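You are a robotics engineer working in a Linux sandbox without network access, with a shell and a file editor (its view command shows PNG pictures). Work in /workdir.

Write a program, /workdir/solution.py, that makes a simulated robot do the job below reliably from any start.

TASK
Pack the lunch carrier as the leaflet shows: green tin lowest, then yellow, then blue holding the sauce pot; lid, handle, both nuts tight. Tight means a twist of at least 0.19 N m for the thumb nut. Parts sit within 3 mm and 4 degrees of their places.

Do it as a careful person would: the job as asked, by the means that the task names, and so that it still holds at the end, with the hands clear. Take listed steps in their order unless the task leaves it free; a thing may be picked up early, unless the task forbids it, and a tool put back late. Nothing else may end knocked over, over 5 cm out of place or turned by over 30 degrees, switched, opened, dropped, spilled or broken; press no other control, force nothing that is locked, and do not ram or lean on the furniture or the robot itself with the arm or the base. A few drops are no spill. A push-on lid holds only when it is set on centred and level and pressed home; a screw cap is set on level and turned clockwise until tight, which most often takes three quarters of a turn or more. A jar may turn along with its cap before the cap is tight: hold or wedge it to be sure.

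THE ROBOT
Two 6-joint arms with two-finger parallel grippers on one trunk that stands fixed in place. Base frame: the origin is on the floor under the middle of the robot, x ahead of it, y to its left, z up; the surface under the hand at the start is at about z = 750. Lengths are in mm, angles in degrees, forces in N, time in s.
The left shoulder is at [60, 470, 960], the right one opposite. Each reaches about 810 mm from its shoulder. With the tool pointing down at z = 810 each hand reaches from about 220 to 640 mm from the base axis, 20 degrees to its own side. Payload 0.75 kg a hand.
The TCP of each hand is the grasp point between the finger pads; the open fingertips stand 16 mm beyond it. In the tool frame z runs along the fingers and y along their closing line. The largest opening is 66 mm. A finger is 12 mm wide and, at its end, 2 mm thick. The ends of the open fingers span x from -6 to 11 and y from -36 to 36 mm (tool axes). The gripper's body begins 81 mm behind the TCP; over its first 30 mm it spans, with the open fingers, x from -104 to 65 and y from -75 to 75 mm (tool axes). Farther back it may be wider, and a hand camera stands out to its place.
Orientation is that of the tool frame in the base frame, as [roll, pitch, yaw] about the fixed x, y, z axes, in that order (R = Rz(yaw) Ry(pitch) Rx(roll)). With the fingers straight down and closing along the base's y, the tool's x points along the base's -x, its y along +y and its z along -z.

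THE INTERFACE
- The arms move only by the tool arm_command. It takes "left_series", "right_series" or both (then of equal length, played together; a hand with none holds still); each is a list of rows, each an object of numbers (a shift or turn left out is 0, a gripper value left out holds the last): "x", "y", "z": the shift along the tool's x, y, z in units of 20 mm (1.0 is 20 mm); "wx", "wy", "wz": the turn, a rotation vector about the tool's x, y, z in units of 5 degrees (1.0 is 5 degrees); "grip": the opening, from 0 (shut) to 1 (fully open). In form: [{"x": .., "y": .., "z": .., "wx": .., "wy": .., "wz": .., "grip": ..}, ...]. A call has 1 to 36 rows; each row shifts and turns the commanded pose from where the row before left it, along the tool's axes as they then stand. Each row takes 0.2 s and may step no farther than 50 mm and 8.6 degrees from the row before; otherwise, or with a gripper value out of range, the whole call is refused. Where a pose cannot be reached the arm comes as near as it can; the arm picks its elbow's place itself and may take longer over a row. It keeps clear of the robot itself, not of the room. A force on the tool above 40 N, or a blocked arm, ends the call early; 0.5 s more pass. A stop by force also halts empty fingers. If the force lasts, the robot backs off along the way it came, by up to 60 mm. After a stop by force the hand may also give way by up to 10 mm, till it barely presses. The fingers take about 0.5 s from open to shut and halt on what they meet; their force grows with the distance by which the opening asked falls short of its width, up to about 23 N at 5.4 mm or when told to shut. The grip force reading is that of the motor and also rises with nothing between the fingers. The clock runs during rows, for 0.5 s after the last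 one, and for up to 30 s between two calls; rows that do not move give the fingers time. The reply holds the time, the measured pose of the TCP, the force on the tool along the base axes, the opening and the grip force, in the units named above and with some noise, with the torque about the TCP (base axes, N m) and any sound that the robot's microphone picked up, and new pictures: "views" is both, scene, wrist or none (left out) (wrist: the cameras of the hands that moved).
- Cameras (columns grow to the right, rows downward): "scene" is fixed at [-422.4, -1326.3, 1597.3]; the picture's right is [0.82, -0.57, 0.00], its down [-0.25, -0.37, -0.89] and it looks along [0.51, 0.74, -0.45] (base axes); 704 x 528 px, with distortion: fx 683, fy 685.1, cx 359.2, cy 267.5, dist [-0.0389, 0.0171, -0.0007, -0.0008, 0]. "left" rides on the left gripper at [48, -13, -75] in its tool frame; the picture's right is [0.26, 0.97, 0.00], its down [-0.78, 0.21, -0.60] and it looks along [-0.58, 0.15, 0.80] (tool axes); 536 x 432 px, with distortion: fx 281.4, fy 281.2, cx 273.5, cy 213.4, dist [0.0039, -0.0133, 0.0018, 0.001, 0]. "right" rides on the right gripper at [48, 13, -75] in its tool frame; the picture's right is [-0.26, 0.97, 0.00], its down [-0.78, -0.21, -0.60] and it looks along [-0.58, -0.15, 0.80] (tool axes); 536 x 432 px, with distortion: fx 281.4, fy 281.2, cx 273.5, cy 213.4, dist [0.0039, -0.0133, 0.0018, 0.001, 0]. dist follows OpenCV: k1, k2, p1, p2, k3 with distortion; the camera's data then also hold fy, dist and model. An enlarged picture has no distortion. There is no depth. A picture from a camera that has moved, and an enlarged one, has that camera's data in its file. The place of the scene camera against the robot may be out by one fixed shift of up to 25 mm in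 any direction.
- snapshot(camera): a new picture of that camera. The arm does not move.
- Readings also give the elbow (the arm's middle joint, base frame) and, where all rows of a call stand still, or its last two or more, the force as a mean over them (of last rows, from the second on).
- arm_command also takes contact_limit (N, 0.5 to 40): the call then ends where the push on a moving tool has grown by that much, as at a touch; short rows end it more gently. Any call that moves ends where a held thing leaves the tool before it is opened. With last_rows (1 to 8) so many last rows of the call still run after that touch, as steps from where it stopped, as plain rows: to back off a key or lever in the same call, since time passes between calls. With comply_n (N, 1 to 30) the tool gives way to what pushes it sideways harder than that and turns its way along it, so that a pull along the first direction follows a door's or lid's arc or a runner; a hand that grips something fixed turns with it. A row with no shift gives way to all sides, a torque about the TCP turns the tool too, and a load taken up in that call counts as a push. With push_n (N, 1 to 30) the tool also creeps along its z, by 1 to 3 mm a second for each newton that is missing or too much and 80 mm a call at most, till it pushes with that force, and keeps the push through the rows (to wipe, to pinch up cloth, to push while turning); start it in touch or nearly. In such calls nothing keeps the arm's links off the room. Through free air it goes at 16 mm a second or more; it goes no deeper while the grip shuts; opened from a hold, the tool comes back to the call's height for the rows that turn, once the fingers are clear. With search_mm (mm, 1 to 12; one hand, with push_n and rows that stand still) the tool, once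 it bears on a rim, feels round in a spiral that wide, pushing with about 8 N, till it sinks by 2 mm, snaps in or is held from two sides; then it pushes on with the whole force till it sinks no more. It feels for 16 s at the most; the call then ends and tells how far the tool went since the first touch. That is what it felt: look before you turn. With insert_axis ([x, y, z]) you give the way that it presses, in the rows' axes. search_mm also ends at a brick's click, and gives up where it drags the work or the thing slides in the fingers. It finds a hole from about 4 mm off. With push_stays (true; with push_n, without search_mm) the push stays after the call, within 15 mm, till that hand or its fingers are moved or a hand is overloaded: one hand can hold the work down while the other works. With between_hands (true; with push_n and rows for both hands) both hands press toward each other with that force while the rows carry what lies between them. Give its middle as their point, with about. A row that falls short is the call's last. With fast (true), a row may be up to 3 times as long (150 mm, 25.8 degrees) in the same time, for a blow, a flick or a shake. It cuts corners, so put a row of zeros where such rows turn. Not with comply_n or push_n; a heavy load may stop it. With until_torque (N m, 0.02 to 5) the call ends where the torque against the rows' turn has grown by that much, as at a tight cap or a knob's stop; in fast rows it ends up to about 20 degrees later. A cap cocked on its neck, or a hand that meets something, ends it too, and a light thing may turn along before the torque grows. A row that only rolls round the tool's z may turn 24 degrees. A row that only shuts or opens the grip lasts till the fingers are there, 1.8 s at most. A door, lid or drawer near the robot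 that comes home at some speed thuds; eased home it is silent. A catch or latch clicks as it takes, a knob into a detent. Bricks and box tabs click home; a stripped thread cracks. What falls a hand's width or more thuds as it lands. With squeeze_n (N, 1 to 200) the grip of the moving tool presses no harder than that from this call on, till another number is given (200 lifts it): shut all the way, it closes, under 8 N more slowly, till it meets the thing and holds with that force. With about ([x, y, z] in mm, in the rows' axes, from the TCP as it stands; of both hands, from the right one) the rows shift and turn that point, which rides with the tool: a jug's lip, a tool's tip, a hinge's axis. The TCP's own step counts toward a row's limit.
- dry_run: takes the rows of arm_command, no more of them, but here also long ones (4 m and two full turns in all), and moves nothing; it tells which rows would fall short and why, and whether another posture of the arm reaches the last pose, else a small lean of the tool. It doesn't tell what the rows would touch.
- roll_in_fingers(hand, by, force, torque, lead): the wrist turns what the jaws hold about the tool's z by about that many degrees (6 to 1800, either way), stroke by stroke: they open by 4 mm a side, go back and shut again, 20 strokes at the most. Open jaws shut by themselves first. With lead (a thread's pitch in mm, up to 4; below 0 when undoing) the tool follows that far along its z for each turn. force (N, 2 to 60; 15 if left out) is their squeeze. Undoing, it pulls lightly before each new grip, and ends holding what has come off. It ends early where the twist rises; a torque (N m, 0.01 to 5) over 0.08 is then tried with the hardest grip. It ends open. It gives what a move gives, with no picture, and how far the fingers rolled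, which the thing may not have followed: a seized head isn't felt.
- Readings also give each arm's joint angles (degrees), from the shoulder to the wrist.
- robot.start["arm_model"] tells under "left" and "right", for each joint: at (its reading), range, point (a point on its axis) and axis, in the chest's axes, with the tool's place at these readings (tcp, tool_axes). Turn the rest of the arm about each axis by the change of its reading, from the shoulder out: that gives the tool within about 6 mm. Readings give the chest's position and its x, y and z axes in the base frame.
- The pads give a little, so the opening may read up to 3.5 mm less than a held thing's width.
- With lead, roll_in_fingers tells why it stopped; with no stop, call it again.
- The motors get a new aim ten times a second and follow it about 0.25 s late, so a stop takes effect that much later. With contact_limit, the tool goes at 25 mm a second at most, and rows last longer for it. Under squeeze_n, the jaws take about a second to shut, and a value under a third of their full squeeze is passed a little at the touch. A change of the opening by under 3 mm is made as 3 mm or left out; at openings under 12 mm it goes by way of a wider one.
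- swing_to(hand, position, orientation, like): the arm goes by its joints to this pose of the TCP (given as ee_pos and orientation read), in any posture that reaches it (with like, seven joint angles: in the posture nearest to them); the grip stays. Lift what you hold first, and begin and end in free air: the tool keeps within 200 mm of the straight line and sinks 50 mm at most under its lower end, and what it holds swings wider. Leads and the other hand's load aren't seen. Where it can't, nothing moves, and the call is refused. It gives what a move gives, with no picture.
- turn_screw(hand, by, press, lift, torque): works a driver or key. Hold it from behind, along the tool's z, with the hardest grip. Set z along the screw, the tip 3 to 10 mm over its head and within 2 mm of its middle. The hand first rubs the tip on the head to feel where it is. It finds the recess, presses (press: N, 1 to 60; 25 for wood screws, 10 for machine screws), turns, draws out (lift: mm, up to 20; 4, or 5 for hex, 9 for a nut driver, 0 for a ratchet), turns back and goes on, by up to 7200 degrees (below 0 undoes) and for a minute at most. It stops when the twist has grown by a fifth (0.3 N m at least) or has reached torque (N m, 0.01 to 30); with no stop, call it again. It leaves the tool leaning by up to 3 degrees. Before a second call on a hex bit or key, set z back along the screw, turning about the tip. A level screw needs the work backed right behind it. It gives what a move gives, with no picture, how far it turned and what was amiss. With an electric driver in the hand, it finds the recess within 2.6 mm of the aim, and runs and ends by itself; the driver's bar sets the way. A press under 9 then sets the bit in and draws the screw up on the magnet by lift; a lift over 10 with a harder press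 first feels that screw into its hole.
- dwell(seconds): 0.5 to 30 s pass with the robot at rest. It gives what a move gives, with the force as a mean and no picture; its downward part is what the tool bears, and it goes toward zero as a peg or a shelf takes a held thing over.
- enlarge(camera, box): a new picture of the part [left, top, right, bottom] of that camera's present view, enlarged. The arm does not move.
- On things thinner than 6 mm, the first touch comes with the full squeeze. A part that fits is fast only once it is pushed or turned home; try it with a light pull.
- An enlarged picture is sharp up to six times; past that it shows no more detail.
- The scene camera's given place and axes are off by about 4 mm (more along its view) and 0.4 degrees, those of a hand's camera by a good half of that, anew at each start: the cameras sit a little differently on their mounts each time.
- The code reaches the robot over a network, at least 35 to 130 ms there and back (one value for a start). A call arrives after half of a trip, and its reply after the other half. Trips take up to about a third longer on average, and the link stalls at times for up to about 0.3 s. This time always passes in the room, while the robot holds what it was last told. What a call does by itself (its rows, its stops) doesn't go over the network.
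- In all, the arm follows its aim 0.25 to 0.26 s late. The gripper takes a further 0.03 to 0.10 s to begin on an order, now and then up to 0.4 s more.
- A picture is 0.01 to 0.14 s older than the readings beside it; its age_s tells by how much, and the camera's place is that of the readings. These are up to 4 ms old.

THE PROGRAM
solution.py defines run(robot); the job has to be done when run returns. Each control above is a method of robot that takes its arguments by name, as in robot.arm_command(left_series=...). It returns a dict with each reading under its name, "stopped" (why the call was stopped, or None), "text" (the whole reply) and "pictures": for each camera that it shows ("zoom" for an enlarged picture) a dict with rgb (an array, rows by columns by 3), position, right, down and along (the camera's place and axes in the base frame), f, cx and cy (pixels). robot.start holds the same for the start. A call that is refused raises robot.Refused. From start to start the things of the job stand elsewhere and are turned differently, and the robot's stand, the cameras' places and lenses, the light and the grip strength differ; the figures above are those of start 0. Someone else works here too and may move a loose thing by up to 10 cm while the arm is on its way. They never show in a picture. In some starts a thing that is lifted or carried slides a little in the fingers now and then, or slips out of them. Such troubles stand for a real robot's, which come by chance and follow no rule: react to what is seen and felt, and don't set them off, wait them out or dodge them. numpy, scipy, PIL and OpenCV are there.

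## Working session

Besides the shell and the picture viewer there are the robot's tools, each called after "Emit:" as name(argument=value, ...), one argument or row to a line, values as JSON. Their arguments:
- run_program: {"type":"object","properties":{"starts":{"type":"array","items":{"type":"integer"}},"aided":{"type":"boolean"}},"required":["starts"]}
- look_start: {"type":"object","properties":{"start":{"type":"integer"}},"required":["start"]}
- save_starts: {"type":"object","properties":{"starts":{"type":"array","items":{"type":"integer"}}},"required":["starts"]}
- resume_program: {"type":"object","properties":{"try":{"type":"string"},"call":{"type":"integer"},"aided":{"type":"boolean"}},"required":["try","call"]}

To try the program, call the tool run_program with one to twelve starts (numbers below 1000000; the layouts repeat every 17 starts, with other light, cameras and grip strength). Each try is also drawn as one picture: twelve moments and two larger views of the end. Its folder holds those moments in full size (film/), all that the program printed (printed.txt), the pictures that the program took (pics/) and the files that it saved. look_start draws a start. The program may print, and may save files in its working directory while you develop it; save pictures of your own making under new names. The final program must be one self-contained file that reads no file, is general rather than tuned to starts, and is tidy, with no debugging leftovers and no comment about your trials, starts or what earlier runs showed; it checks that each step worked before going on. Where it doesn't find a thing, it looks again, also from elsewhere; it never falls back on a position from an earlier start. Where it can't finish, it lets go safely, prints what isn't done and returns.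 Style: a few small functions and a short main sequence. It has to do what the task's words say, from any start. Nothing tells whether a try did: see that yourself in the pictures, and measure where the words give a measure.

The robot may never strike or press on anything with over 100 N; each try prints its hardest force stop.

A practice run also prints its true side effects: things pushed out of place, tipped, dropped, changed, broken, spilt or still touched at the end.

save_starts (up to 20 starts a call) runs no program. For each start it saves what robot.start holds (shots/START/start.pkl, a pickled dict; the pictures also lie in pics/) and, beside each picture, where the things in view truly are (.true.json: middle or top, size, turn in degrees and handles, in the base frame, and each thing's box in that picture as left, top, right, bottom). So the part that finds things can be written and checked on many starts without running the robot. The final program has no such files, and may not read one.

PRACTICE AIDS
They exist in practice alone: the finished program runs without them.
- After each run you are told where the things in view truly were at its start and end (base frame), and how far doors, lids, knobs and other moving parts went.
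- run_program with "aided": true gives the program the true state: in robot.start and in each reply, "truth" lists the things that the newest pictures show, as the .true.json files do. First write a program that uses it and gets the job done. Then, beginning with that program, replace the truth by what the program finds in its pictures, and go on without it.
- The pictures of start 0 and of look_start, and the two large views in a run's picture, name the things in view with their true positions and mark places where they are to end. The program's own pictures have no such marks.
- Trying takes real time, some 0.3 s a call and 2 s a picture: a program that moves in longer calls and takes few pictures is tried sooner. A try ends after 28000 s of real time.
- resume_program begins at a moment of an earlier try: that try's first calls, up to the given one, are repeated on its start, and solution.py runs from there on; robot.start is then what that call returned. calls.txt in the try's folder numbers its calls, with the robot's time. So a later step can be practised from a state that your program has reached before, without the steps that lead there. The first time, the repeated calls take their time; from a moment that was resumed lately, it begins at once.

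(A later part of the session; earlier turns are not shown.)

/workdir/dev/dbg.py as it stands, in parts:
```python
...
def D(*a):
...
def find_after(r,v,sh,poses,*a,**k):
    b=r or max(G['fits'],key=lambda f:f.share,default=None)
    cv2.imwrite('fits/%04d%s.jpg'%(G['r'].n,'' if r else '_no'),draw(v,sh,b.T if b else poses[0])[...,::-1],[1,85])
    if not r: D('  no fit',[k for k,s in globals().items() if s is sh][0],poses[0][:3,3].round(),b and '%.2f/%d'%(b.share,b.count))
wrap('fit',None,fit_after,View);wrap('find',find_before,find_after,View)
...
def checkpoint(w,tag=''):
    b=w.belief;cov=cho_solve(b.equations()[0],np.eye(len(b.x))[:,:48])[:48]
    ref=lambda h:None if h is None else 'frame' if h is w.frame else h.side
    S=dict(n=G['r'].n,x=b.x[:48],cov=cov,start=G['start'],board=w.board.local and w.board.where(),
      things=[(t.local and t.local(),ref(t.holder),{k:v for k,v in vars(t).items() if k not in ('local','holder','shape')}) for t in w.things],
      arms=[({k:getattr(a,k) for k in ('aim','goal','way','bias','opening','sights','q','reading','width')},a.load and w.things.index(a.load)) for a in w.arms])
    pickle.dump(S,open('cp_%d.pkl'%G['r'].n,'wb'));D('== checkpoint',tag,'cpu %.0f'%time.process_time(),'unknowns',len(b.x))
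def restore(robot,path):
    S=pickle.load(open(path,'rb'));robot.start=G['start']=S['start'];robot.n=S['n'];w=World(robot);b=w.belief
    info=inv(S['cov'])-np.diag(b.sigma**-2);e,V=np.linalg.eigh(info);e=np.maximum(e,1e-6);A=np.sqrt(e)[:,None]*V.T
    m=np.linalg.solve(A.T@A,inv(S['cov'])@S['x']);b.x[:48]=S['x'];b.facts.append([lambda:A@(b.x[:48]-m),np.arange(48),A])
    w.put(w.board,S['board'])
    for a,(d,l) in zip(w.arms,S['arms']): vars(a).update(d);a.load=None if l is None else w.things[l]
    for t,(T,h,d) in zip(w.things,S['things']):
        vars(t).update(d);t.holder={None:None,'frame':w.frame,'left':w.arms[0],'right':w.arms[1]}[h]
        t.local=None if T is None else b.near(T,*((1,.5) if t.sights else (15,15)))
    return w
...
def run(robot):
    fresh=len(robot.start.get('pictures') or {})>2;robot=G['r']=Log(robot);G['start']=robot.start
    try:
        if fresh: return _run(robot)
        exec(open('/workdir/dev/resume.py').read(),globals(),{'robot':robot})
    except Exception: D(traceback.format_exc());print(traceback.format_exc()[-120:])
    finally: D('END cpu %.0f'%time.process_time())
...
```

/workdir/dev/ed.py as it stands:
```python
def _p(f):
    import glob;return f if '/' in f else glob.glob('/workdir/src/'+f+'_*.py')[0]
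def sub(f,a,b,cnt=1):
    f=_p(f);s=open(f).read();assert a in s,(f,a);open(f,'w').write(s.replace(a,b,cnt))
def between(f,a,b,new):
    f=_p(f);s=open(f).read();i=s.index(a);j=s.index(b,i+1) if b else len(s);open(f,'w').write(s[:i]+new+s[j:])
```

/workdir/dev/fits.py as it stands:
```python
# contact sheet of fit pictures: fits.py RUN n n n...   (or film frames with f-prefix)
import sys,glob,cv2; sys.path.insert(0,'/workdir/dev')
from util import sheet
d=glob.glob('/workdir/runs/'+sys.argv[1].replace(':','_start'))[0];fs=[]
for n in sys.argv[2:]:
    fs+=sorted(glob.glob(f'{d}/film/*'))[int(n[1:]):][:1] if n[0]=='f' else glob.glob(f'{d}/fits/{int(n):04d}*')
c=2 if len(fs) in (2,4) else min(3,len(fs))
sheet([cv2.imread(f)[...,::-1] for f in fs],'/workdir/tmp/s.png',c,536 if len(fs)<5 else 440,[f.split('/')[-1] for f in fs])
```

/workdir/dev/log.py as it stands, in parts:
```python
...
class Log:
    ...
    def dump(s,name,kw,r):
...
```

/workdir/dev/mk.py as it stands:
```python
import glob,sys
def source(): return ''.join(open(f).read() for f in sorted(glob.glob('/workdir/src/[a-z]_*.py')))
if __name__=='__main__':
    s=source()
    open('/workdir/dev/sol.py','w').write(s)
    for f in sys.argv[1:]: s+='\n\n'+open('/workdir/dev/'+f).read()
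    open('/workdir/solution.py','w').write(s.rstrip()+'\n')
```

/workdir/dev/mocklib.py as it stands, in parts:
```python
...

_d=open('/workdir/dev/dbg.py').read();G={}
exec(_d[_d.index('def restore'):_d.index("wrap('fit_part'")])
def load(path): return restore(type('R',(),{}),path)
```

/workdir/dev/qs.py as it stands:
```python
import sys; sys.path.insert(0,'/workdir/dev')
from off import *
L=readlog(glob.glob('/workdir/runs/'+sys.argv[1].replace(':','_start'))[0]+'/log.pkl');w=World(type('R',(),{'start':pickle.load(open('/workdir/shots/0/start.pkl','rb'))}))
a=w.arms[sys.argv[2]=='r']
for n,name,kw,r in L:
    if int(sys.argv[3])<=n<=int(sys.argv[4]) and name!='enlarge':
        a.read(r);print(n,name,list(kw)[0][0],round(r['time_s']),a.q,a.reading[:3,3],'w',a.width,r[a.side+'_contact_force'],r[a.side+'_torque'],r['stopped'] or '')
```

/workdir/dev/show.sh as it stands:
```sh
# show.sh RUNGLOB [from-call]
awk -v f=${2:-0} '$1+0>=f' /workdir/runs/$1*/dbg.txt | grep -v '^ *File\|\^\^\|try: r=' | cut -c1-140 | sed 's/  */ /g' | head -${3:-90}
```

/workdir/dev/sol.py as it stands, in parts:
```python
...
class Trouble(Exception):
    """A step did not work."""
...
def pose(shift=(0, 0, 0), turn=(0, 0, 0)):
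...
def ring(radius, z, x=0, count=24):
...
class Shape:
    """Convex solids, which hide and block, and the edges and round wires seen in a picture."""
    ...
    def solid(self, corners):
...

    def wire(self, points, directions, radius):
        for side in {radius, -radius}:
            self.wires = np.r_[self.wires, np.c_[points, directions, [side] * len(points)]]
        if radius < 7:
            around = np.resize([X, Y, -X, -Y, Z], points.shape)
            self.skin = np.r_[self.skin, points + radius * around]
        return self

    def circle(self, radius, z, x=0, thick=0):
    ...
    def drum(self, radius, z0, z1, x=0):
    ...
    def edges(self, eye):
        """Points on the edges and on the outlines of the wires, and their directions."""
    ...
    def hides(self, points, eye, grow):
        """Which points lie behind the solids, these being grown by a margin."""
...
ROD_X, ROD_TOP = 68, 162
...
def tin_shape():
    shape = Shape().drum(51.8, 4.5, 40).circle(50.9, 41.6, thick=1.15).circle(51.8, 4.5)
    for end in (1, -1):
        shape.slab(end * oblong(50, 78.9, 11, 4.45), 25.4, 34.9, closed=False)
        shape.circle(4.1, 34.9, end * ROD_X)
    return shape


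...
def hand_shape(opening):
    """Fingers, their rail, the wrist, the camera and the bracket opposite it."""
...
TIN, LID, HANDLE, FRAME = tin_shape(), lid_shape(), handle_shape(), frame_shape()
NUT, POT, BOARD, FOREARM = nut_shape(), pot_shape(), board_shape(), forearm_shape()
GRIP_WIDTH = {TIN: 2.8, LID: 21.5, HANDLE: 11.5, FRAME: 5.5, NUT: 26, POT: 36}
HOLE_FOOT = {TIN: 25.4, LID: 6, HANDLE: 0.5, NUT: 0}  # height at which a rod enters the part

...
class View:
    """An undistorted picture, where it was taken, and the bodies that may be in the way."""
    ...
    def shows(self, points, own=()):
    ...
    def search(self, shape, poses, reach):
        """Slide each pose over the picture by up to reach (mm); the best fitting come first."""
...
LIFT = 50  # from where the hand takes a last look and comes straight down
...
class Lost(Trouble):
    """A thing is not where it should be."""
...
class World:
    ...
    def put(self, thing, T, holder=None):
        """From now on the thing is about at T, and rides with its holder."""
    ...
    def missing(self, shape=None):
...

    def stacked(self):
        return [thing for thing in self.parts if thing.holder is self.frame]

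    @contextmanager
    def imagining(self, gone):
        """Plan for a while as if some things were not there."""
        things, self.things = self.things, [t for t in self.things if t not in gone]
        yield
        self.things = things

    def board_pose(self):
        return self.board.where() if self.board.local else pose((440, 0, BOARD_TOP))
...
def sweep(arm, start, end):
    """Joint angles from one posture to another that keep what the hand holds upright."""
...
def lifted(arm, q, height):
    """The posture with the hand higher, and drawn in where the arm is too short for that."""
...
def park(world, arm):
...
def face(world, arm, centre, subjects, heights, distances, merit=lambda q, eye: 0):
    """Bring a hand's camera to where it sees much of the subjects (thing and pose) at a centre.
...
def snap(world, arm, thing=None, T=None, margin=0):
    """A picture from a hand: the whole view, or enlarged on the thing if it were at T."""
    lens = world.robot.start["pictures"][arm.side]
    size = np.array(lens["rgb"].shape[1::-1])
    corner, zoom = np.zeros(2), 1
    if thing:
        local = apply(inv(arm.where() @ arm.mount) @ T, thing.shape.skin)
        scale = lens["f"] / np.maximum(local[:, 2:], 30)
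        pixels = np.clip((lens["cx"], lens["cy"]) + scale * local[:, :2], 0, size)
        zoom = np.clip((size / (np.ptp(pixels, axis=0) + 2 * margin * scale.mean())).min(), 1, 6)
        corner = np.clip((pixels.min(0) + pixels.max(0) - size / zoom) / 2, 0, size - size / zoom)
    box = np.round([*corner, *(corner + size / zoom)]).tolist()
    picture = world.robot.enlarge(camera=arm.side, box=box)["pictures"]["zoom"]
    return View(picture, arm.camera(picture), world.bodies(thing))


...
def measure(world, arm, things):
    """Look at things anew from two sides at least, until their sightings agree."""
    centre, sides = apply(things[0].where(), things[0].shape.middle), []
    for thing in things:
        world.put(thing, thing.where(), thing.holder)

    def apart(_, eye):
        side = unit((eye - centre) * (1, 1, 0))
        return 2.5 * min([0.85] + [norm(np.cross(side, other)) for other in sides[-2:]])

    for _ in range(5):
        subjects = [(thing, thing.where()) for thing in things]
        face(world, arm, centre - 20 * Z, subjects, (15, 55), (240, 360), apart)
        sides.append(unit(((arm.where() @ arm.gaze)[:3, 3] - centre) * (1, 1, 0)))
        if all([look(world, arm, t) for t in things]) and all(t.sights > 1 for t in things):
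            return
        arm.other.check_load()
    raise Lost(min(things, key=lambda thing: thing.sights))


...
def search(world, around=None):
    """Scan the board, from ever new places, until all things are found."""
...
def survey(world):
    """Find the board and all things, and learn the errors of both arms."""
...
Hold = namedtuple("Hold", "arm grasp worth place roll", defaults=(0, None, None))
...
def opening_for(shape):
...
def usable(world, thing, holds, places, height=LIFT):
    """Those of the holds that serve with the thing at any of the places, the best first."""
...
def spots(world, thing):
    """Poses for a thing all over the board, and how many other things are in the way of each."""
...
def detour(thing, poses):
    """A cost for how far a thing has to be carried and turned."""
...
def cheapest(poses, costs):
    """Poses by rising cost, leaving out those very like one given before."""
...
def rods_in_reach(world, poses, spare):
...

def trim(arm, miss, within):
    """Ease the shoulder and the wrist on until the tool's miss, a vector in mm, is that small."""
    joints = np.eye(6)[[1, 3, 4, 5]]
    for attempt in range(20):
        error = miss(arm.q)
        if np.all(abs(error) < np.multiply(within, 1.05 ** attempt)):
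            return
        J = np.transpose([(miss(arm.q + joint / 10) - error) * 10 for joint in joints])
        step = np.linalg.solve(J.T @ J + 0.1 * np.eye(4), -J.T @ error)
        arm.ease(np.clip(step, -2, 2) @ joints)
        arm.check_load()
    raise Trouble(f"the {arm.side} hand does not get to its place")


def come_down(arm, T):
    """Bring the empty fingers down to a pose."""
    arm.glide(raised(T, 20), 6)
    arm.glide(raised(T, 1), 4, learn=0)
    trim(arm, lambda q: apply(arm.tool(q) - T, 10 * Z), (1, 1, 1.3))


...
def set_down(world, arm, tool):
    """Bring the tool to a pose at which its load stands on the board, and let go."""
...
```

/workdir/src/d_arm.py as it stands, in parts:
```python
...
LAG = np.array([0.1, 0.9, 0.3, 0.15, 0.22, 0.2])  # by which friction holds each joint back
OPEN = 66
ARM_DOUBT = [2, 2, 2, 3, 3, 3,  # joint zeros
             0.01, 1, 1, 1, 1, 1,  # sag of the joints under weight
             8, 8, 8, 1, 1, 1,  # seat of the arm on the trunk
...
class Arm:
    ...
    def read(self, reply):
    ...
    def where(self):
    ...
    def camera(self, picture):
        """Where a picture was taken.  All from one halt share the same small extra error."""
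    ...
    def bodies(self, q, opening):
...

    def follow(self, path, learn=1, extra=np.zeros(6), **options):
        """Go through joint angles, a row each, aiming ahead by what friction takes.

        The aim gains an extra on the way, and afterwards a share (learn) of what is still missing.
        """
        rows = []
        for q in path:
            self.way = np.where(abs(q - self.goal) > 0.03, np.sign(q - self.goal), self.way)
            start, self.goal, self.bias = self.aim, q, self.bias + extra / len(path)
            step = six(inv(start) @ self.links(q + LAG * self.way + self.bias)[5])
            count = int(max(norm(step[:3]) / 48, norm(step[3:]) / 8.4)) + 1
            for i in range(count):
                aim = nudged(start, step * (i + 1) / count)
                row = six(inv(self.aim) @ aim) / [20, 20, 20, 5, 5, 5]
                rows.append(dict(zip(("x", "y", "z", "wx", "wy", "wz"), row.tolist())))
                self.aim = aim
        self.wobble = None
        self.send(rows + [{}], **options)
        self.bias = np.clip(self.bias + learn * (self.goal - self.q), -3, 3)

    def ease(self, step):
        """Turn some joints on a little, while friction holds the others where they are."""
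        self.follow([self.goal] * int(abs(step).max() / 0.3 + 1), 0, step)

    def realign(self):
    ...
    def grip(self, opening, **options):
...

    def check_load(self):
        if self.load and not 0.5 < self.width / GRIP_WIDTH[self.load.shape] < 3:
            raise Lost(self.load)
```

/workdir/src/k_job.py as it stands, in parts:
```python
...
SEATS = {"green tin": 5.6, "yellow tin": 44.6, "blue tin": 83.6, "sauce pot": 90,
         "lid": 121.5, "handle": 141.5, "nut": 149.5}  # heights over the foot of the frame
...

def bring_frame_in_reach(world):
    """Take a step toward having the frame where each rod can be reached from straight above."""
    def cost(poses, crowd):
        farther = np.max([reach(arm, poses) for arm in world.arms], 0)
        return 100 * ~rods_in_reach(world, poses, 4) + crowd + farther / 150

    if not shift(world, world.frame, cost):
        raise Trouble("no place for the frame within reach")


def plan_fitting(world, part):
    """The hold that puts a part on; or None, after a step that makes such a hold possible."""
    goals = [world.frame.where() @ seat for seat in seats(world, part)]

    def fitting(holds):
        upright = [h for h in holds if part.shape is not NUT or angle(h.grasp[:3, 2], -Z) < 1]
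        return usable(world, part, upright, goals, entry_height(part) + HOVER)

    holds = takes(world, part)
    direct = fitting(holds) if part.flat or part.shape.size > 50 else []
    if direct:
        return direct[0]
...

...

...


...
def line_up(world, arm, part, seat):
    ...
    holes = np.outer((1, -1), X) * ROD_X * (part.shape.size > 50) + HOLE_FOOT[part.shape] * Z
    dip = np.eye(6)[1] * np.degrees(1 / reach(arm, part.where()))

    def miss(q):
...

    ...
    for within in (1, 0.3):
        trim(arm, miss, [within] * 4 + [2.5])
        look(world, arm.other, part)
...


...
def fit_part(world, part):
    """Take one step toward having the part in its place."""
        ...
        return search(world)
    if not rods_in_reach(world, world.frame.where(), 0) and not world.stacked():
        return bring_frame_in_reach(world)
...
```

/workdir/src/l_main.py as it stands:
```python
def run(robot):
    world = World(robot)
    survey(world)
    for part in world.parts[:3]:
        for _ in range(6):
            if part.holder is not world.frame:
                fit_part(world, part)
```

View /workdir/tmp/s.png

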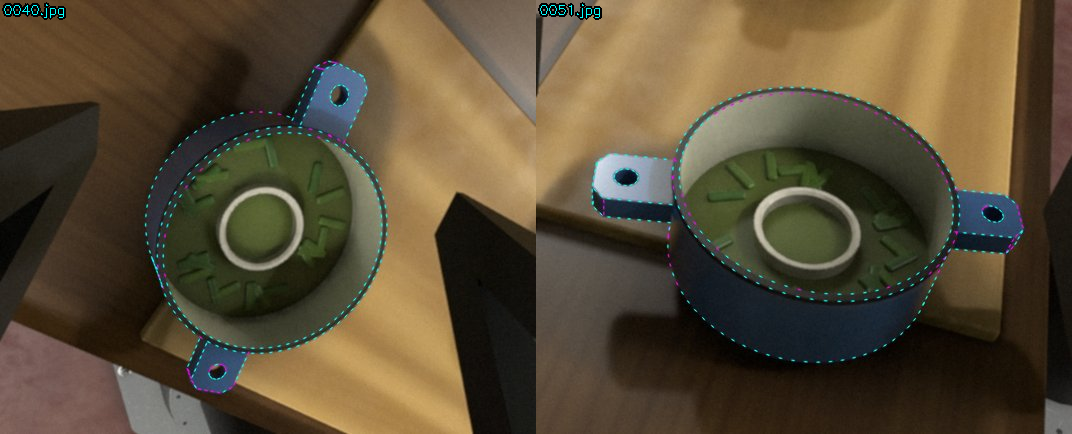

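```bash
cd /workdir && cat > tmp/e.py <<'EOF'
import sys; sys.path.insert(0,'/workdir/dev')
from ed import *
sub('d','''    def follow(self, path, learn=1, extra=np.zeros(6), **options):''','''    def follow(self, path, learn=1, **options):''')
sub('d','The aim gains an extra on the way, and afterwards a share (learn) of what is still missing.','A share (learn) of what is still missing at the end is made up for from then on.')
sub('d','start, self.goal, self.bias = self.aim, q, self.bias + extra / len(path)','start, self.goal = self.aim, q')
sub('d','''        self.follow([self.goal] * int(abs(step).max() / 0.3 + 1), 0, step)
''','''        self.goal, self.bias = self.q, self.bias + self.goal - self.q
        self.follow(np.linspace(self.q, self.q + step, int(abs(step).max() / 0.3) + 2)[1:], 0)
''')
sub('d','abs(q - self.goal) > 0.03','abs(q - self.goal) > 0.02')
between('j','def trim(','def come_down(','''def trim(arm, miss, across, along):
    """Ease the tool on until it misses by no more than so many mm across and in height.

    miss gives the sideways misses and, last, that in height.  The wrist, which has little
    friction, makes up for the former, and the shoulder for the latter.
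    """
    for attempt in range(20):
        error, patience = miss(arm.q), 1.05 ** attempt
        level = abs(error[-1]) < along * patience
        if level and abs(error[:-1]).max() < across * patience:
            return
        J = np.transpose([(miss(arm.q + joint / 10) - error) * 10 for joint in np.eye(6)])
        step, wrist = DIP * (0 if level else -0.85 * error[-1] / J[-1, 1]), J[:-1, 3:]
        step[3:] = inv(wrist.T @ wrist + 0.1 * np.eye(3)) @ -wrist.T @ (error + J @ step)[:-1]
        arm.ease(np.clip(step, -2, 2))
        arm.check_load()
    raise Trouble(f"the {arm.side} hand does not get to its place")


''')
sub('j','(1, 1, 1.3))','1, 1.3)')
sub('d','OPEN = 66\n','OPEN = 66\nDIP = np.eye(6)[1]  # a degree at the shoulder, downward\n')
sub('a','for side in {radius, -radius}:','for side in {radius, -abs(radius)}:')
sub('a','''    def wire(self, points, directions, radius):
''','''    def wire(self, points, directions, radius):
        """A round wire, or an edge if it has no radius.  Below zero, only one side of it shows."""
''')
sub('b','''    shape = Shape().drum(51.8, 4.5, 40).circle(50.9, 41.6, thick=1.15).circle(51.8, 4.5)
''','''    shape = Shape().drum(51.8, 4.5, 40).circle(51.8, 4.5).circle(52, 39.8).circle(49.8, 42.7)
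    shape.circle(52, 42.6, thick=-0.1).solid(np.r_[ring(52.9, 42.2), ring(52.9, 42.85)])
''')
sub('g','''    return View(picture, arm.camera(picture), world.bodies(thing))''','''    return View(picture, arm.camera(picture), world.bodies(thing, *world.hollow(thing)))''')
sub('f','''    def stacked(self):
        return [thing for thing in self.parts if thing.holder is self.frame]
''','''    def stacked(self):
        return [thing for thing in self.parts if isinstance(thing.holder, Thing)]

    def base(self, part):
        """What a part is fitted to."""
        return self.parts[2] if part.shape is POT else self.frame

    def hollow(self, thing):
        """What does not hide a thing, though it may be all round it."""
        return [self.base(thing)] if thing and thing.shape is POT else []
''')
sub('g','''face(world, arm, centre - 20 * Z, subjects, (15, 55), (240, 360), apart)''','''face(world, arm, centre - 20 * Z, subjects, heights, (240, 360), apart)''')
sub('g','''    for thing in things:
        world.put(thing, thing.where(), thing.holder)
''','''    heights = (42, 65) if world.hollow(things[0]) else (20, 55)
    for thing in things:
        world.put(thing, thing.where(), thing.holder)
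''')
sub('b','NUT: 0}  # height at which a rod enters the part','NUT: 0, POT: 0}  # where a part meets its base')
between('k','SEATS =','def bring_frame','''SEATS = {"green tin": 6.3, "yellow tin": 47.3, "blue tin": 88.3, "sauce pot": 12,
         "lid": 126, "handle": 146, "nut": 154}  # heights over the foot of the part's base
RING_TOP = 20
HOVER = 30


def seats(world, part):
    """The poses in its base at which a part may end."""
    height = SEATS[part.name]
    if part.shape is not NUT:
        return [pose(height * Z, yaw * Z) for yaw in range(0, 360, 90 if part.shape is POT else 180)]
    taken = [np.sign(thing.local()[0, 3]) for thing in world.stacked() if thing.shape is NUT]
    return [pose((end * ROD_X, 0, height), yaw * Z)
            for end in (1, -1) if end not in taken for yaw in range(0, 360, 60)]


def entry_height(part):
    """How far above its seat a part meets the rods, or the pot its ring."""
    return (RING_TOP if part.shape is POT else ROD_TOP) - SEATS[part.name] - HOLE_FOOT[part.shape]


''')
s=open('src/k_job.py').read();i=s.index('def plan_fitting')
t=s[i:].replace('world.frame','world.base(part)').replace('rods_in_reach(world, world.base(part)','rods_in_reach(world, world.frame')
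open('src/k_job.py','w').write(s[:i]+t)
sub('k','dip = np.eye(6)[1] *','dip = DIP *')
sub('k','trim(arm, miss, [within] * 4 + [2.5])','trim(arm, miss, within, 2.5)')
open('src/l_main.py','w').write('''def put_aside(world, arm):
    """Set what a hand holds down at the nearest free spot."""
    thing = arm.load
    poses, crowd = spots(world, thing)
    hold = Hold(arm, inv(thing.local()), roll=arm.q[5])
    for T in islice(cheapest(poses, 100 * crowd + detour(thing, poses)), 200):
        if usable(world, thing, [hold], [T]):
            return set_down(world, arm, T @ hold.grasp)
    raise Trouble(f"no room to set down the {thing.name}")


def recover(world, trouble):
    """Get the hands free and clear, and find again what was lost."""
    lost = trouble.thing if isinstance(trouble, Lost) else None
    around = lost and lost.where()[:3, 3]
    for arm in world.arms:
        if arm.load and not arm.holds_load():
            arm.load = None
            arm.grip(opening_for(lost.shape))
        if arm.opening != OPEN:
            arm.follow(sweep(arm, arm.goal, lifted(arm, arm.goal, LIFT)))
    for arm in world.arms:
        if arm.load:
            park(world, arm.other)
            return put_aside(world, arm)
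    if lost:
        lost.local = lost.holder = None
        search(world, around)


def pack(world, part):
    for _ in range(12):
        try:
            fit_part(world, part)
        except Trouble as trouble:
            recover(world, trouble)
        if part in world.stacked():
            return
    raise Trouble(f"the {part.name} would not go on")


def run(robot):
    world = World(robot)
    survey(world)
    for part in world.parts[:6]:
        pack(world, part)
''')
between('d','    def check_load',None,'''    def holds_load(self):
        return 0.5 < self.width / GRIP_WIDTH[self.load.shape] < 3

    def check_load(self):
        if self.load and not self.holds_load():
            raise Lost(self.load)


''')
sub('/workdir/dev/dbg.py',"    if not r: D('  no fit'","    nm=lambda sh:([k for k,s in globals().items() if s is sh]+[o for o in range(70) if hand_shape(o) is sh])[0];C=inv(v.T)\n    with open('sights.pkl','ab') as f: pickle.dump((G['r'].n,nm(sh),v.T,C@poses[0],b and (C@b.T,b.share),[(nm(s),C@T) for s,T in v.bodies]),f)\n    if not r: D('  no fit'")
sub('/workdir/dev/dbg.py',"'frame' if h is w.frame else h.side","'frame' if h is w.frame else 'blue' if h is w.parts[2] else h.side")
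sub('/workdir/dev/dbg.py',"'frame':w.frame,","'frame':w.frame,'blue':w.parts[2],")
EOF
python tmp/e.py && python dev/mk.py log.py dbg.py && cat > dev/resume.py <<'EOF'
w=restore(robot,'/workdir/runs/018_start9/cp_185.pkl')
for part in w.parts[2:6]: pack(w,part)
checkpoint(w)
EOF
python - <<'EOF'
import sys; sys.path.insert(0,'/workdir/dev')
from off import *
for eye in ([0,-300,150],[0,-100,400],[0,0,400]):
    eye=np.array(eye,float);P,_=TIN.edges(eye);m=TIN.wires[:,6]==-0.1
    v=~TIN.hides(P,eye,-.25);print(v[m].sum(),P[m&v].mean(0), v[TIN.wires[:,2]==39.8].sum())
EOF
```

```text
33 [ -0.   -35.78  42.67] 33
23 [ -0.   -43.63  42.61] 8
0 [nan nan nan] 0<stdin>:5: RuntimeWarning: Mean of empty slice.
numpy/_core/_methods.py:136: RuntimeWarning: invalid value encountered in divide
  ret = um.true_divide(
```

```bash
cd /workdir && sed -i 's/{radius, -abs(radius)}/{abs(radius), -radius}/' src/a_geometry.py && sed -i 's/circle(52, 42.6, thick/circle(52, 42.63, thick/' src/b_parts.py && python dev/mk.py log.py dbg.py
```

```text
(no output)
```

Emit:
resume_program(
  try="018_start9",
  call=185,
  aided=true,
)

```text
start 9: the program ran to its end; ended at 818 s after 228 calls; force stops 1, the hardest at 52 N; side effects: none; picture: runs/019_start9/film.png
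truly, at the start (base frame, mm): carrier frame middle [430.0, -64.0, 839.0], turned -90.0 degrees; green food tin middle [435.0, 121.0, 779.0], turned -90.0 degrees; yellow food tin middle [351.0, -249.0, 779.0], turned -90.0 degrees; blue food tin middle [413.0, 310.0, 779.0], turned 33.0 degrees; red sauce pot middle [296.0, 61.0, 769.0], turned 35.0 degrees; carrier lid middle [460.0, -433.0, 768.0], turned 12.0 degrees; carrier handle middle [320.0, -59.0, 781.0], turned -90.0 degrees; thumb nut middle [436.0, -176.0, 765.0], turned -13.0 degrees; thumb nut middle [497.0, -248.0, 765.0], turned -66.0 degrees; long bamboo board middle [395.0, -64.0, 754.0], turned -90.0 degrees; rice crumb middle [562.0, -226.0, 753.0], turned -90.0 degrees; rice crumb middle [590.0, -202.0, 753.0], turned -20.0 degrees; lunch leaflet middle [613.0, -35.0, 874.0], turned -90.0 degrees; rice crumb middle [622.0, -214.0, 753.0], turned -170.0 degrees; dirty spoon middle [730.0, -311.0, 766.0], turned 1.0 degrees; swirl plate middle [710.0, -342.0, 761.0], turned -90.0 degrees
truly, at the end (base frame, mm): carrier frame middle [401.0, -34.0, 839.0], turned -68.0 degrees; green food tin middle [403.0, -35.0, 786.0], turned -68.0 degrees; yellow food tin middle [401.0, -36.0, 827.0], turned -68.0 degrees; blue food tin middle [401.0, -35.0, 865.0], turned -69.0 degrees; carrier lid middle [402.0, -33.0, 891.0], turned 112.0 degrees; carrier handle middle [320.0, -59.0, 781.0], turned -90.0 degrees; thumb nut middle [436.0, -176.0, 765.0], turned -13.0 degrees; thumb nut middle [497.0, -248.0, 765.0], turned -66.0 degrees; long bamboo board middle [395.0, -64.0, 754.0], turned -90.0 degrees; lunch leaflet middle [613.0, -35.0, 874.0], turned -90.0 degrees; rice crumb middle [562.0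, -226.0, 753.0], turned -90.0 degrees; rice crumb middle [590.0, -202.0, 753.0], turned -20.0 degrees; rice crumb middle [622.0, -214.0, 753.0], turned -170.0 degrees
on the tool passed its limit at 52 N (the readings are from after the stop); the commanded pose is now the measured one
```

```bash
cd /workdir && sh dev/show.sh 019 72 130
```

```text
 185 0 == checkpoint fit_part blue tin cpu 0 unknowns 108
 185 0 PICK blue tin left lean 15 [-39. 33. 42.] -> [399. -32. 846. -0. 0. -69.]
 188 390 no fit TIN [409. 313. 758.] 0.11/243
 188 390 !! pick lost the blue tin
 188 390 RECOVER lost the blue tin
 190 393 SCAN left [387. 312. 758.]
 193 397 saw blue tin l 0.80/290 n 1 flat [386.4 257. 758. ] err [-4.6 1. 0.3] yaw 0.5 tilt 0.0/0 z [758.0, 801.0]
 193 397 == checkpoint fit_part blue tin cpu 2 unknowns 126
 193 397 PICK blue tin left lean 15 [-39. 33. 42.] -> [399. -32. 846. -0. 0. -69.]
 195 401 saw blue tin l 0.73/224 n 2 flat [386.9 258. 758. ] err [-4.1 2. 0.3] yaw 0.5 tilt 0.0/0 z [758.0, 801.0]
 198 406 trimmed in 0 [ 0.2 -0.3 0.9] w 23.0
 201 411 held 2.3
 202 416 == checkpoint slide_on blue tin cpu 3 unknowns 138
 206 424 saw blue tin r 0.83/275 n 1 [397.5 -32.1 909.1] err [-2.5 2.3 -0.6] yaw 1.0 tilt 1.5/2 z [907.0, 955.0]
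 207 424 saw frame r 0.58/210 n 1 flat [400.2 -32.4 758. ] err [-0.8 1.6 -0. ] yaw 2.2 tilt 0.0/0 z [758.0, 920.0]
 209 431 saw blue tin r 0.75/259 n 2 [397.1 -32.4 911.7] err [-2.9 2.1 -1. ] yaw 0.7 tilt 1.2/2 z [910.0, 958.0]
 210 431 saw frame r 0.77/149 n 1 flat [398.9 -31.3 758. ] err [-2.1 2.7 -0. ] yaw 0.2 tilt 0.0/0 z [758.0, 920.0]
 213 441 saw blue tin r 0.77/270 n 3 [397.4 -32.8 914.6] err [-2.7 1.8 -0.1] yaw 0.7 tilt 1.1/1 z [912.0, 960.0]
 214 441 saw frame r 0.66/183 n 2 flat [399.3 -32.2 758. ] err [-1.8 1.8 0. ] yaw 0.3 tilt 0.0/0 z [758.0, 920.0]
 218 447 trimmed in 3 [-0.3 0.3 -0.5 0.1 -0.9] w 2.3
 219 447 saw blue tin r 0.79/270 n 4 [399. -32.7 901.1] err [-2. 1.7 -0.6] yaw 0.4 tilt 1.2/1 z [900.0, 947.0]
 219 447 off_seat blue tin [ 0.7 54.8 1.2]
 221 449 trimmed in 2 [ 0.3 0.2 -0. -0.1 -1. ] w 2.3
 222 449 saw blue tin r 0.80/270 n 5 [399.6 -33. 901.1] err [-2.5 2.4 -0.6] yaw 0.4 tilt 1.3/1 z [900.0, 947.0]
 222 449 off_seat blue tin [ 1. 54.8 1.3]
 222 449 off_seat blue tin [ 1. 54.8 1.3]
 223 451 off_seat blue tin [ 0.8 41.2 0.8]
 225 452 saw blue tin r 0.83/250 n 6 [398.7 -32.7 885. ] err [-2.1 2.4 -0.7] yaw 0.6 tilt 0.8/0 z [885.0, 929.0]
 225 452 off_seat blue tin [ 1.2 38.6 0.8]
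 228 457 let go 2.3
 230 461 == checkpoint fit_part sauce pot cpu 7 unknowns 180
 230 461 PICK sauce pot right lean 0 [-2. -0. 28.] -> [398. -33. 857. -0. -0. 22.]
 234 476 saw sauce pot r 0.73/56 n 2 flat [292.6 62. 756.3] err [-3.5 1. -1.2] yaw 0.0 tilt 0.6/0 z [758.0, 781.0]
 241 486 trimmed in 4 [-0.3 -0.3 -1.3] w 49.7
 244 490 held 34.0
 245 495 == checkpoint slide_on sauce pot cpu 8 unknowns 192
 250 507 saw sauce pot l 0.80/41 n 1 [407.4 -35.7 883.5] err [ 6.4 0.3 -7. ] yaw 0.0 tilt 0.5/1 z [890.0, 914.0]
 251 507 saw blue tin l 0.73/199 n 1 [398.6 -34.2 843.3] err [-2. 1.5 -0.4] yaw -0.1 tilt 4.0/3 z [839.0, 890.0]
 254 521 saw sauce pot l 0.55/47 n 2 [398.2 -34.3 890.3] err [-2.5 1.7 -0.2] yaw 0.0 tilt 1.6/1 z [890.0, 914.0]
 255 521 saw blue tin l 0.74/195 n 2 [398.1 -33.5 843.6] err [-2.7 2.2 -0.2] yaw 0.2 tilt 3.8/3 z [839.0, 890.0]
 258 526 trimmed in 2 [-0.2 0.9 -0.2 0.9 -1. ] w 34.0
 259 526 no fit POT [400. -31. 869.] 0.33/61
 259 526 off_seat sauce pot [ 1.4 13.1 0.1]
 262 529 trimmed in 3 [ 0.3 0.3 0.3 0.3 -1.3] w 34.0
 263 529 no fit POT [400. -32. 868.] 0.33/60
 263 529 off_seat sauce pot [ 0.9 12.7 0. ]
 263 529 off_seat sauce pot [ 0.9 12.7 0. ]
 264 531 off_seat sauce pot [1.4 1. 1.5]
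 266 532 no fit POT [398. -34. 856.] None
 270 548 saw sauce pot l 0.60/55 n 1 [402.2 -33.4 883. ] err [-1.3 2.2 -1.6] yaw 0.0 tilt 4.1/3 z [883.0, 909.0]
 271 548 saw blue tin l 0.75/219 n 1 [397.2 -34. 842.7] err [-2.5 2.7 -1. ] yaw 0.9 tilt 3.9/3 z [839.0, 890.0]
 274 563 saw sauce pot l 0.57/42 n 2 [401.7 -33.6 887.9] err [-1.8 1.7 -0.6] yaw 0.0 tilt 3.0/3 z [887.0, 912.0]
 275 563 saw blue tin l 0.78/194 n 2 [397.4 -34.4 842.9] err [-2.3 2.2 -0.8] yaw 1.0 tilt 3.7/3 z [839.0, 890.0]
 278 568 trimmed in 2 [0.3 0.8 0.3 0.8 0.7] w 34.0
 279 568 saw sauce pot l 0.73/44 n 3 [399.7 -32.4 869.4] err [-2.6 1.9 -0.1] yaw 0.0 tilt 3.6/3 z [868.0, 894.0]
 279 568 off_seat sauce pot [ 1.6 14.6 0.1]
 284 573 trimmed in 5 [ 0.1 0.2 0.1 0.2 -0.7] w 34.0
 285 573 saw sauce pot l 0.66/44 n 4 [399.4 -32.9 868.2] err [-1.9 2.4 -0.3] yaw 0.0 tilt 3.7/3 z [867.0, 893.0]
 285 573 off_seat sauce pot [ 1. 13.3 0.5]
 285 573 off_seat sauce pot [ 1. 13.3 0.5]
 286 576 off_seat sauce pot [1.1 1.3 0.6]
 288 577 !! fit out of sight
 288 577 no fit POT [399. -34. 856.] 0.59/39
 292 592 saw sauce pot l 0.66/44 n 1 [407. -32.4 882.6] err [ 3.6 1.5 -5.9] yaw 0.0 tilt 3.4/3 z [887.0, 913.0]
 293 592 saw blue tin l 0.76/219 n 1 [397.7 -34.6 842.5] err [-2.1 2.1 -1.3] yaw 0.4 tilt 3.9/3 z [839.0, 890.0]
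 296 604 saw sauce pot l 0.55/42 n 2 [401.8 -32.1 893.3] err [-2.5 1.9 -0.2] yaw 0.0 tilt 3.2/3 z [893.0, 918.0]
 297 604 saw blue tin l 0.80/194 n 2 [397.7 -34.7 842.9] err [-2. 1.9 -0.9] yaw 0.8 tilt 3.8/3 z [839.0, 890.0]
 300 609 trimmed in 2 [0.9 0.7 0.9 0.7 1. ] w 34.0
 301 609 saw sauce pot l 0.64/45 n 3 [400.4 -32.7 869.8] err [-2.1 1.7 -0.7] yaw 0.0 tilt 3.2/3 z [869.0, 894.0]
 301 609 off_seat sauce pot [ 1.7 15.1 1. ]
 310 619 trimmed in 9 [-0.1 -0.4 -0.1 -0.4 2.7] w 34.0
 311 619 saw sauce pot l 0.64/45 n 4 [399.6 -33.6 871.5] err [-1.9 1.9 -0.1] yaw 0.0 tilt 3.2/3 z [871.0, 896.0]
 311 619 off_seat sauce pot [ 0.4 16.7 1.2]
 311 619 off_seat sauce pot [ 0.4 16.7 1.2]
 312 621 off_seat sauce pot [1.2 4.9 1.9]
 314 623 !! fit out of sight
 314 623 no fit POT [399. -35. 856.] 0.57/37
 318 638 saw sauce pot l 0.60/50 n 1 [407.2 -33.4 880.4] err [ 3.9 2. -5.1] yaw 0.0 tilt 3.9/3 z [884.0, 910.0]
 319 638 saw blue tin l 0.75/215 n 1 [397.9 -34.8 842.8] err [-1.9 1.9 -0.9] yaw 0.4 tilt 3.8/3 z [839.0, 890.0]
 322 654 saw sauce pot l 0.57/44 n 2 [401.9 -33.6 889.7] err [-2.4 1.7 -0.8] yaw 0.0 tilt 4.0/3 z [889.0, 915.0]
 323 654 saw blue tin l 0.81/189 n 2 [397.7 -34.6 842.9] err [-2.1 2. -0.8] yaw 0.8 tilt 3.7/3 z [839.0, 890.0]
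 329 662 trimmed in 5 [ 0.3 0.4 0.3 0.4 -1.2] w 34.0
 330 662 saw sauce pot l 0.55/44 n 3 [399.6 -32.8 867.8] err [-1.9 1.5 -0.7] yaw 0.0 tilt 3.4/3 z [867.0, 892.0]
 330 662 off_seat sauce pot [ 1.1 12.9 0.3]
 339 672 trimmed in 9 [-0.1 -0.4 -0.1 -0.4 2.4] w 34.0
 340 672 saw sauce pot l 0.60/45 n 4 [399.5 -33.3 871.5] err [-3. 1.1 0. ] yaw 0.0 tilt 3.3/2 z [871.0, 896.0]
 340 672 off_seat sauce pot [ 0.5 16.5 0.8]
 340 672 off_seat sauce pot [ 0.5 16.5 0.8]
 341 675 off_seat sauce pot [1.1 0.8 1.4]
 343 676 !! fit out of sight
 343 676 no fit POT [399. -35. 856.] 0.45/42
 347 691 saw sauce pot l 0.64/42 n 1 [408.5 -32.3 883.5] err [ 4. 1.6 -6.1] yaw 0.0 tilt 2.9/3 z [888.0, 914.0]
 348 691 saw blue tin l 0.77/221 n 1 [397.7 -34.7 843.1] err [-2. 2. -0.6] yaw 0.5 tilt 3.8/3 z [839.0, 890.0]
 351 705 saw sauce pot l 0.65/43 n 2 [402.8 -31.6 891.8] err [-1.6 2.2 -0.7] yaw 0.0 tilt 3.4/3 z [891.0, 917.0]
 352 705 saw blue tin l 0.78/197 n 2 [398.2 -34.4 842.8] err [-1.6 2.2 -0.9] yaw 0.8 tilt 3.7/3 z [839.0, 890.0]
 355 710 trimmed in 2 [-0.2 0. -0.2 0. -0.5] w 34.0
 356 710 saw sauce pot l 0.60/43 n 3 [399.6 -33. 868.4] err [-1.8 2.2 -0.1] yaw 0.0 tilt 2.8/3 z [868.0, 893.0]
 356 710 off_seat sauce pot [ 0.6 13.6 1. ]
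 357 711 trimmed in 1 [ 0.1 -0. 0.1 -0. -0.3] w 34.0
 358 711 saw sauce pot l 0.60/43 n 4 [400. -33.2 868.5] err [-2.5 2. -0.1] yaw 0.0 tilt 2.7/3 z [868.0, 893.0]
 358 711 off_seat sauce pot [ 0.6 13.8 1. ]
 358 711 off_seat sauce pot [ 0.6 13.8 1. ]
 359 713 off_seat sauce pot [0.9 1.3 0.6]
 361 714 saw sauce pot l 0.61/41 n 5 [399.6 -34.6 856.1] err [-1.8 1.8 -0.4] yaw 0.0 tilt 3.5/4 z [855.0, 881.0]
 361 714 off_seat sauce pot [0.9 1.2 0.7]
 363 718 let go 34.0
 365 720 == checkpoint fit_part lid cpu 23 unknowns 318
 365 720 PICK lid right lean 0 [-64. 0. 22.] -> [400. -32. 884. -0. -0. 112.]
 370 737 saw lid r 0.82/205 n 5 flat [ 458.6 -431.7 757.5] err [-1.4 1.3 -0.5] yaw 0.6 tilt 0.1/0 z [758.0, 778.0]
 374 744 trimmed in 1 [-0.1 0.7 -1.2] w 42.1
 377 748 held 21.6
 378 753 == checkpoint slide_on lid cpu 23 unknowns 330
 381 759 no fit LID [399. -30. 938.] 0.32/210
 382 759 saw frame l 0.63/153 n 1 flat [398.3 -30.6 758. ] err [-2.6 3.4 -0. ] yaw -0.4 tilt 0.0/0 z [758.0, 920.0]
 385 769 saw lid l 0.80/184 n 1 [397.1 -27.4 937.8] err [-2.8 1.7 0.8] yaw -0.1 tilt 0.4/0 z [936.0, 957.0]
 386 769 saw frame l 0.57/181 n 2 flat [399. -32.1 758. ] err [-2. 2. -0.] yaw -0.2 tilt 0.0/0 z [758.0, 920.0]
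 389 785 saw lid l 0.75/183 n 2 [397.7 -26.4 934.1] err [-2.2 2.7 -0.9] yaw -0.1 tilt 0.7/0 z [934.0, 955.0]
 390 785 saw frame l 0.69/124 n 3 flat [398.9 -32. 758. ] err [-2.1 2. -0. ] yaw -0.1 tilt 0.0/0 z [758.0, 920.0]
 395 792 trimmed in 4 [-0.2 -0.8 -0.1 -0.7 0.9] w 21.6
 396 792 saw lid l 0.75/185 n 3 [399.3 -32.2 921. ] err [-1.9 2.7 -1. ] yaw -0.0 tilt 1.1/2 z [920.0, 943.0]
 396 792 off_seat lid [ 0.6 37.1 1.1]
 400 796 trimmed in 4 [ 0.2 -0.2 0. -0.3 0.9] w 21.6
 401 796 saw lid l 0.75/185 n 4 [399.4 -31.6 921.3] err [-1.7 2.2 -0.7] yaw 0.8 tilt 1.0/1 z [920.0, 944.0]
 401 796 off_seat lid [ 0.7 37.3 1.1]
 401 796 off_seat lid [ 0.7 37.3 1.1]
 402 798 off_seat lid [ 1.3 24.6 0.2]
 404 800 saw lid l 0.72/186 n 5 [399.1 -31.1 906.1] err [-1.8 3. 0.1] yaw 0.1 tilt 0.1/0 z [906.0, 927.0]
 404 800 off_seat lid [ 1.1 22.1 0.1]
 406 803 let go 21.6
 408 806 == checkpoint fit_part handle cpu 28 unknowns 366
```

```bash
cd /workdir && sh dev/show.sh 019 408 12; tail -4 runs/019*/mov.txt; python dev/qs.py 019:9 r 408 415;  python dev/qs.py 019:9 l 408 415; ls runs/019*/film; tail -6 runs/019*/calls.txt | cut -c1-200; python dev/fits.py 019:9 f11 259 381 390 361 404
```

```text
 408 806 == checkpoint fit_part handle cpu 28 unknowns 366
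 408 806 PICK handle right lean 44 [-4. 0. 43.] -> [399. -32. 904. -0. 0. 112.]
 412 817 no fit HANDLE [318. -57. 758.] None
 412 817 !! pick lost the handle
 412 817 RECOVER lost the handle
 412 817 SCAN right [392. -56. 758.]
 413 818 !! send the right arm stopped: stopped in row 2 (right hand): the force on the tool passed its limit at 52 N (the readings are f
 413 818 Traceback (most recent call last):
 413 818 END cpu 28
406 r 3 goal [ 44.3  36.5  65.5   4.   77.7 -64.2] miss [ 0.01 -0.01 -0.39 -0.1   0.3   0.42] bias [ 0.07 -1.68  0.11 -0.06 -0.04  0.18] way [-1  1  1  1 -1  1] tcp [0.7 0.4 2.1]
408 r 8 goal [ 44.3  34.7  57.2   4.   87.9 -64.1] miss [-0.03  0.22  0.13  0.05  0.45  0.6 ] bias [ 0.1  -1.9  -0.02 -0.11 -0.48 -0.42] way [-1 -1 -1  1  1  1] tcp [-1.3 -1.6 -2.7]
409 l 21 goal [  5 -12 100   0  75   0] miss [ 0.16 -1.44  0.79 -0.02 -0.45  0.06] bias [-0.22 -0.74  0.12  0.1  -0.28 -0.16] way [-1 -1  1 -1 -1  1] tcp [-4.2 -0.6  4.4]
411 r 20 goal [  44.7   22.4  114.8   79.8   30.7 -107. ] miss [ 0.16 -5.62 -1.18  1.47 -0.45 -3.46] bias [-0.06  3.    1.16 -1.58 -0.03  3.  ] way [ 1  1  1  1 -1 -1] tcp [11.6 13.2 55.3]
408 arm_command r 806 [ 44.22  34.89  57.34   4.07  88.31 -63.48] [421.6 -98.3 961.2] w 41.6 [-1.8, -0.6, -4.5] [0.12, -0.13, -0.02] 
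409 arm_command l 811 [ 44.18  34.68  57.16   4.07  88.25 -63.51] [422.5 -98.  964. ] w 41.6 [-0.6, 0.0, -3.3] [0.09, -0.1, 0.0] 
410 arm_command r 812 [ 44.17  34.64  57.15   4.07  88.07 -63.52] [423.  -97.6 964.4] w 65.8 [5.9, 6.6, 0.1] [-0.08, 0.12, 0.01] 
411 arm_command r 817 [  44.84   16.74  113.61   81.26   30.24 -110.42] [339.9 -51.4 912.5] w 66.0 [-1.3, -0.5, 32.0] [0.19, -0.98, 0.1] 
413 arm_command r 818 [  44.84   16.67  112.98   80.03   30.83 -109.43] [339.8 -49.6 915.8] w 65.8 [1.1, 1.7, 0.4] [0.03, 0.06, 0.13] stopped in row 2 (right hand): the force on the tool passed its limit at 52 N (the readings are from after the stop); the commanded pose is now the measured one
408 arm_command r 806 [  35.08   18.31   66.29   14.6    75.8  -115.53] [ 454.1  133.6 1072.4] w 66.0 [3.4, -3.0, 0.7] [0.11, 0.03, -0.03] 
409 arm_command l 811 [  5.16 -13.44 100.79  -0.02  74.55   0.06] [ 408.5  438.6 1089.7] w 66.0 [4.8, -1.4, 2.1] [-0.03, -0.07, -0.03] 
410 arm_command r 812 [  5.18 -13.48 100.82  -0.06  74.56   0.19] [ 408.3  438.6 1089.7] w 66.0 [4.4, -0.7, 0.4] [-0.03, -0.08, -0.01] 
411 arm_command r 817 [  5.11 -13.51 100.78  -0.04  74.74   0.12] [ 407.8  439.  1090. ] w 66.0 [3.2, 0.0, 0.7] [-0.03, -0.06, 0.03] 
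413 arm_command r 818 [  5.08 -13.54 100.8   -0.02  74.74   0.08] [ 407.7  439.2 1090. ] w 66.0 [0.9, -0.5, 1.0] [0.0, 0.13, 0.01] stopped in row 2 (right hand): the force on the tool passed its limit at 52 N (the readings are from after the stop); the commanded pose is now the measured one
00_199s.png
01_223s.png
02_271s.png
03_301s.png
04_339s.png
05_380s.png
06_447s.png
07_505s.png
08_563s.png
09_633s.png
10_742s.png
11_818s.png
408 806.3 s arm_command
409 811.3 s arm_command
410 812.3 s arm_command
411 817.2 s arm_command
412 817.2 s enlarge
413 818.4 s arm_command
```

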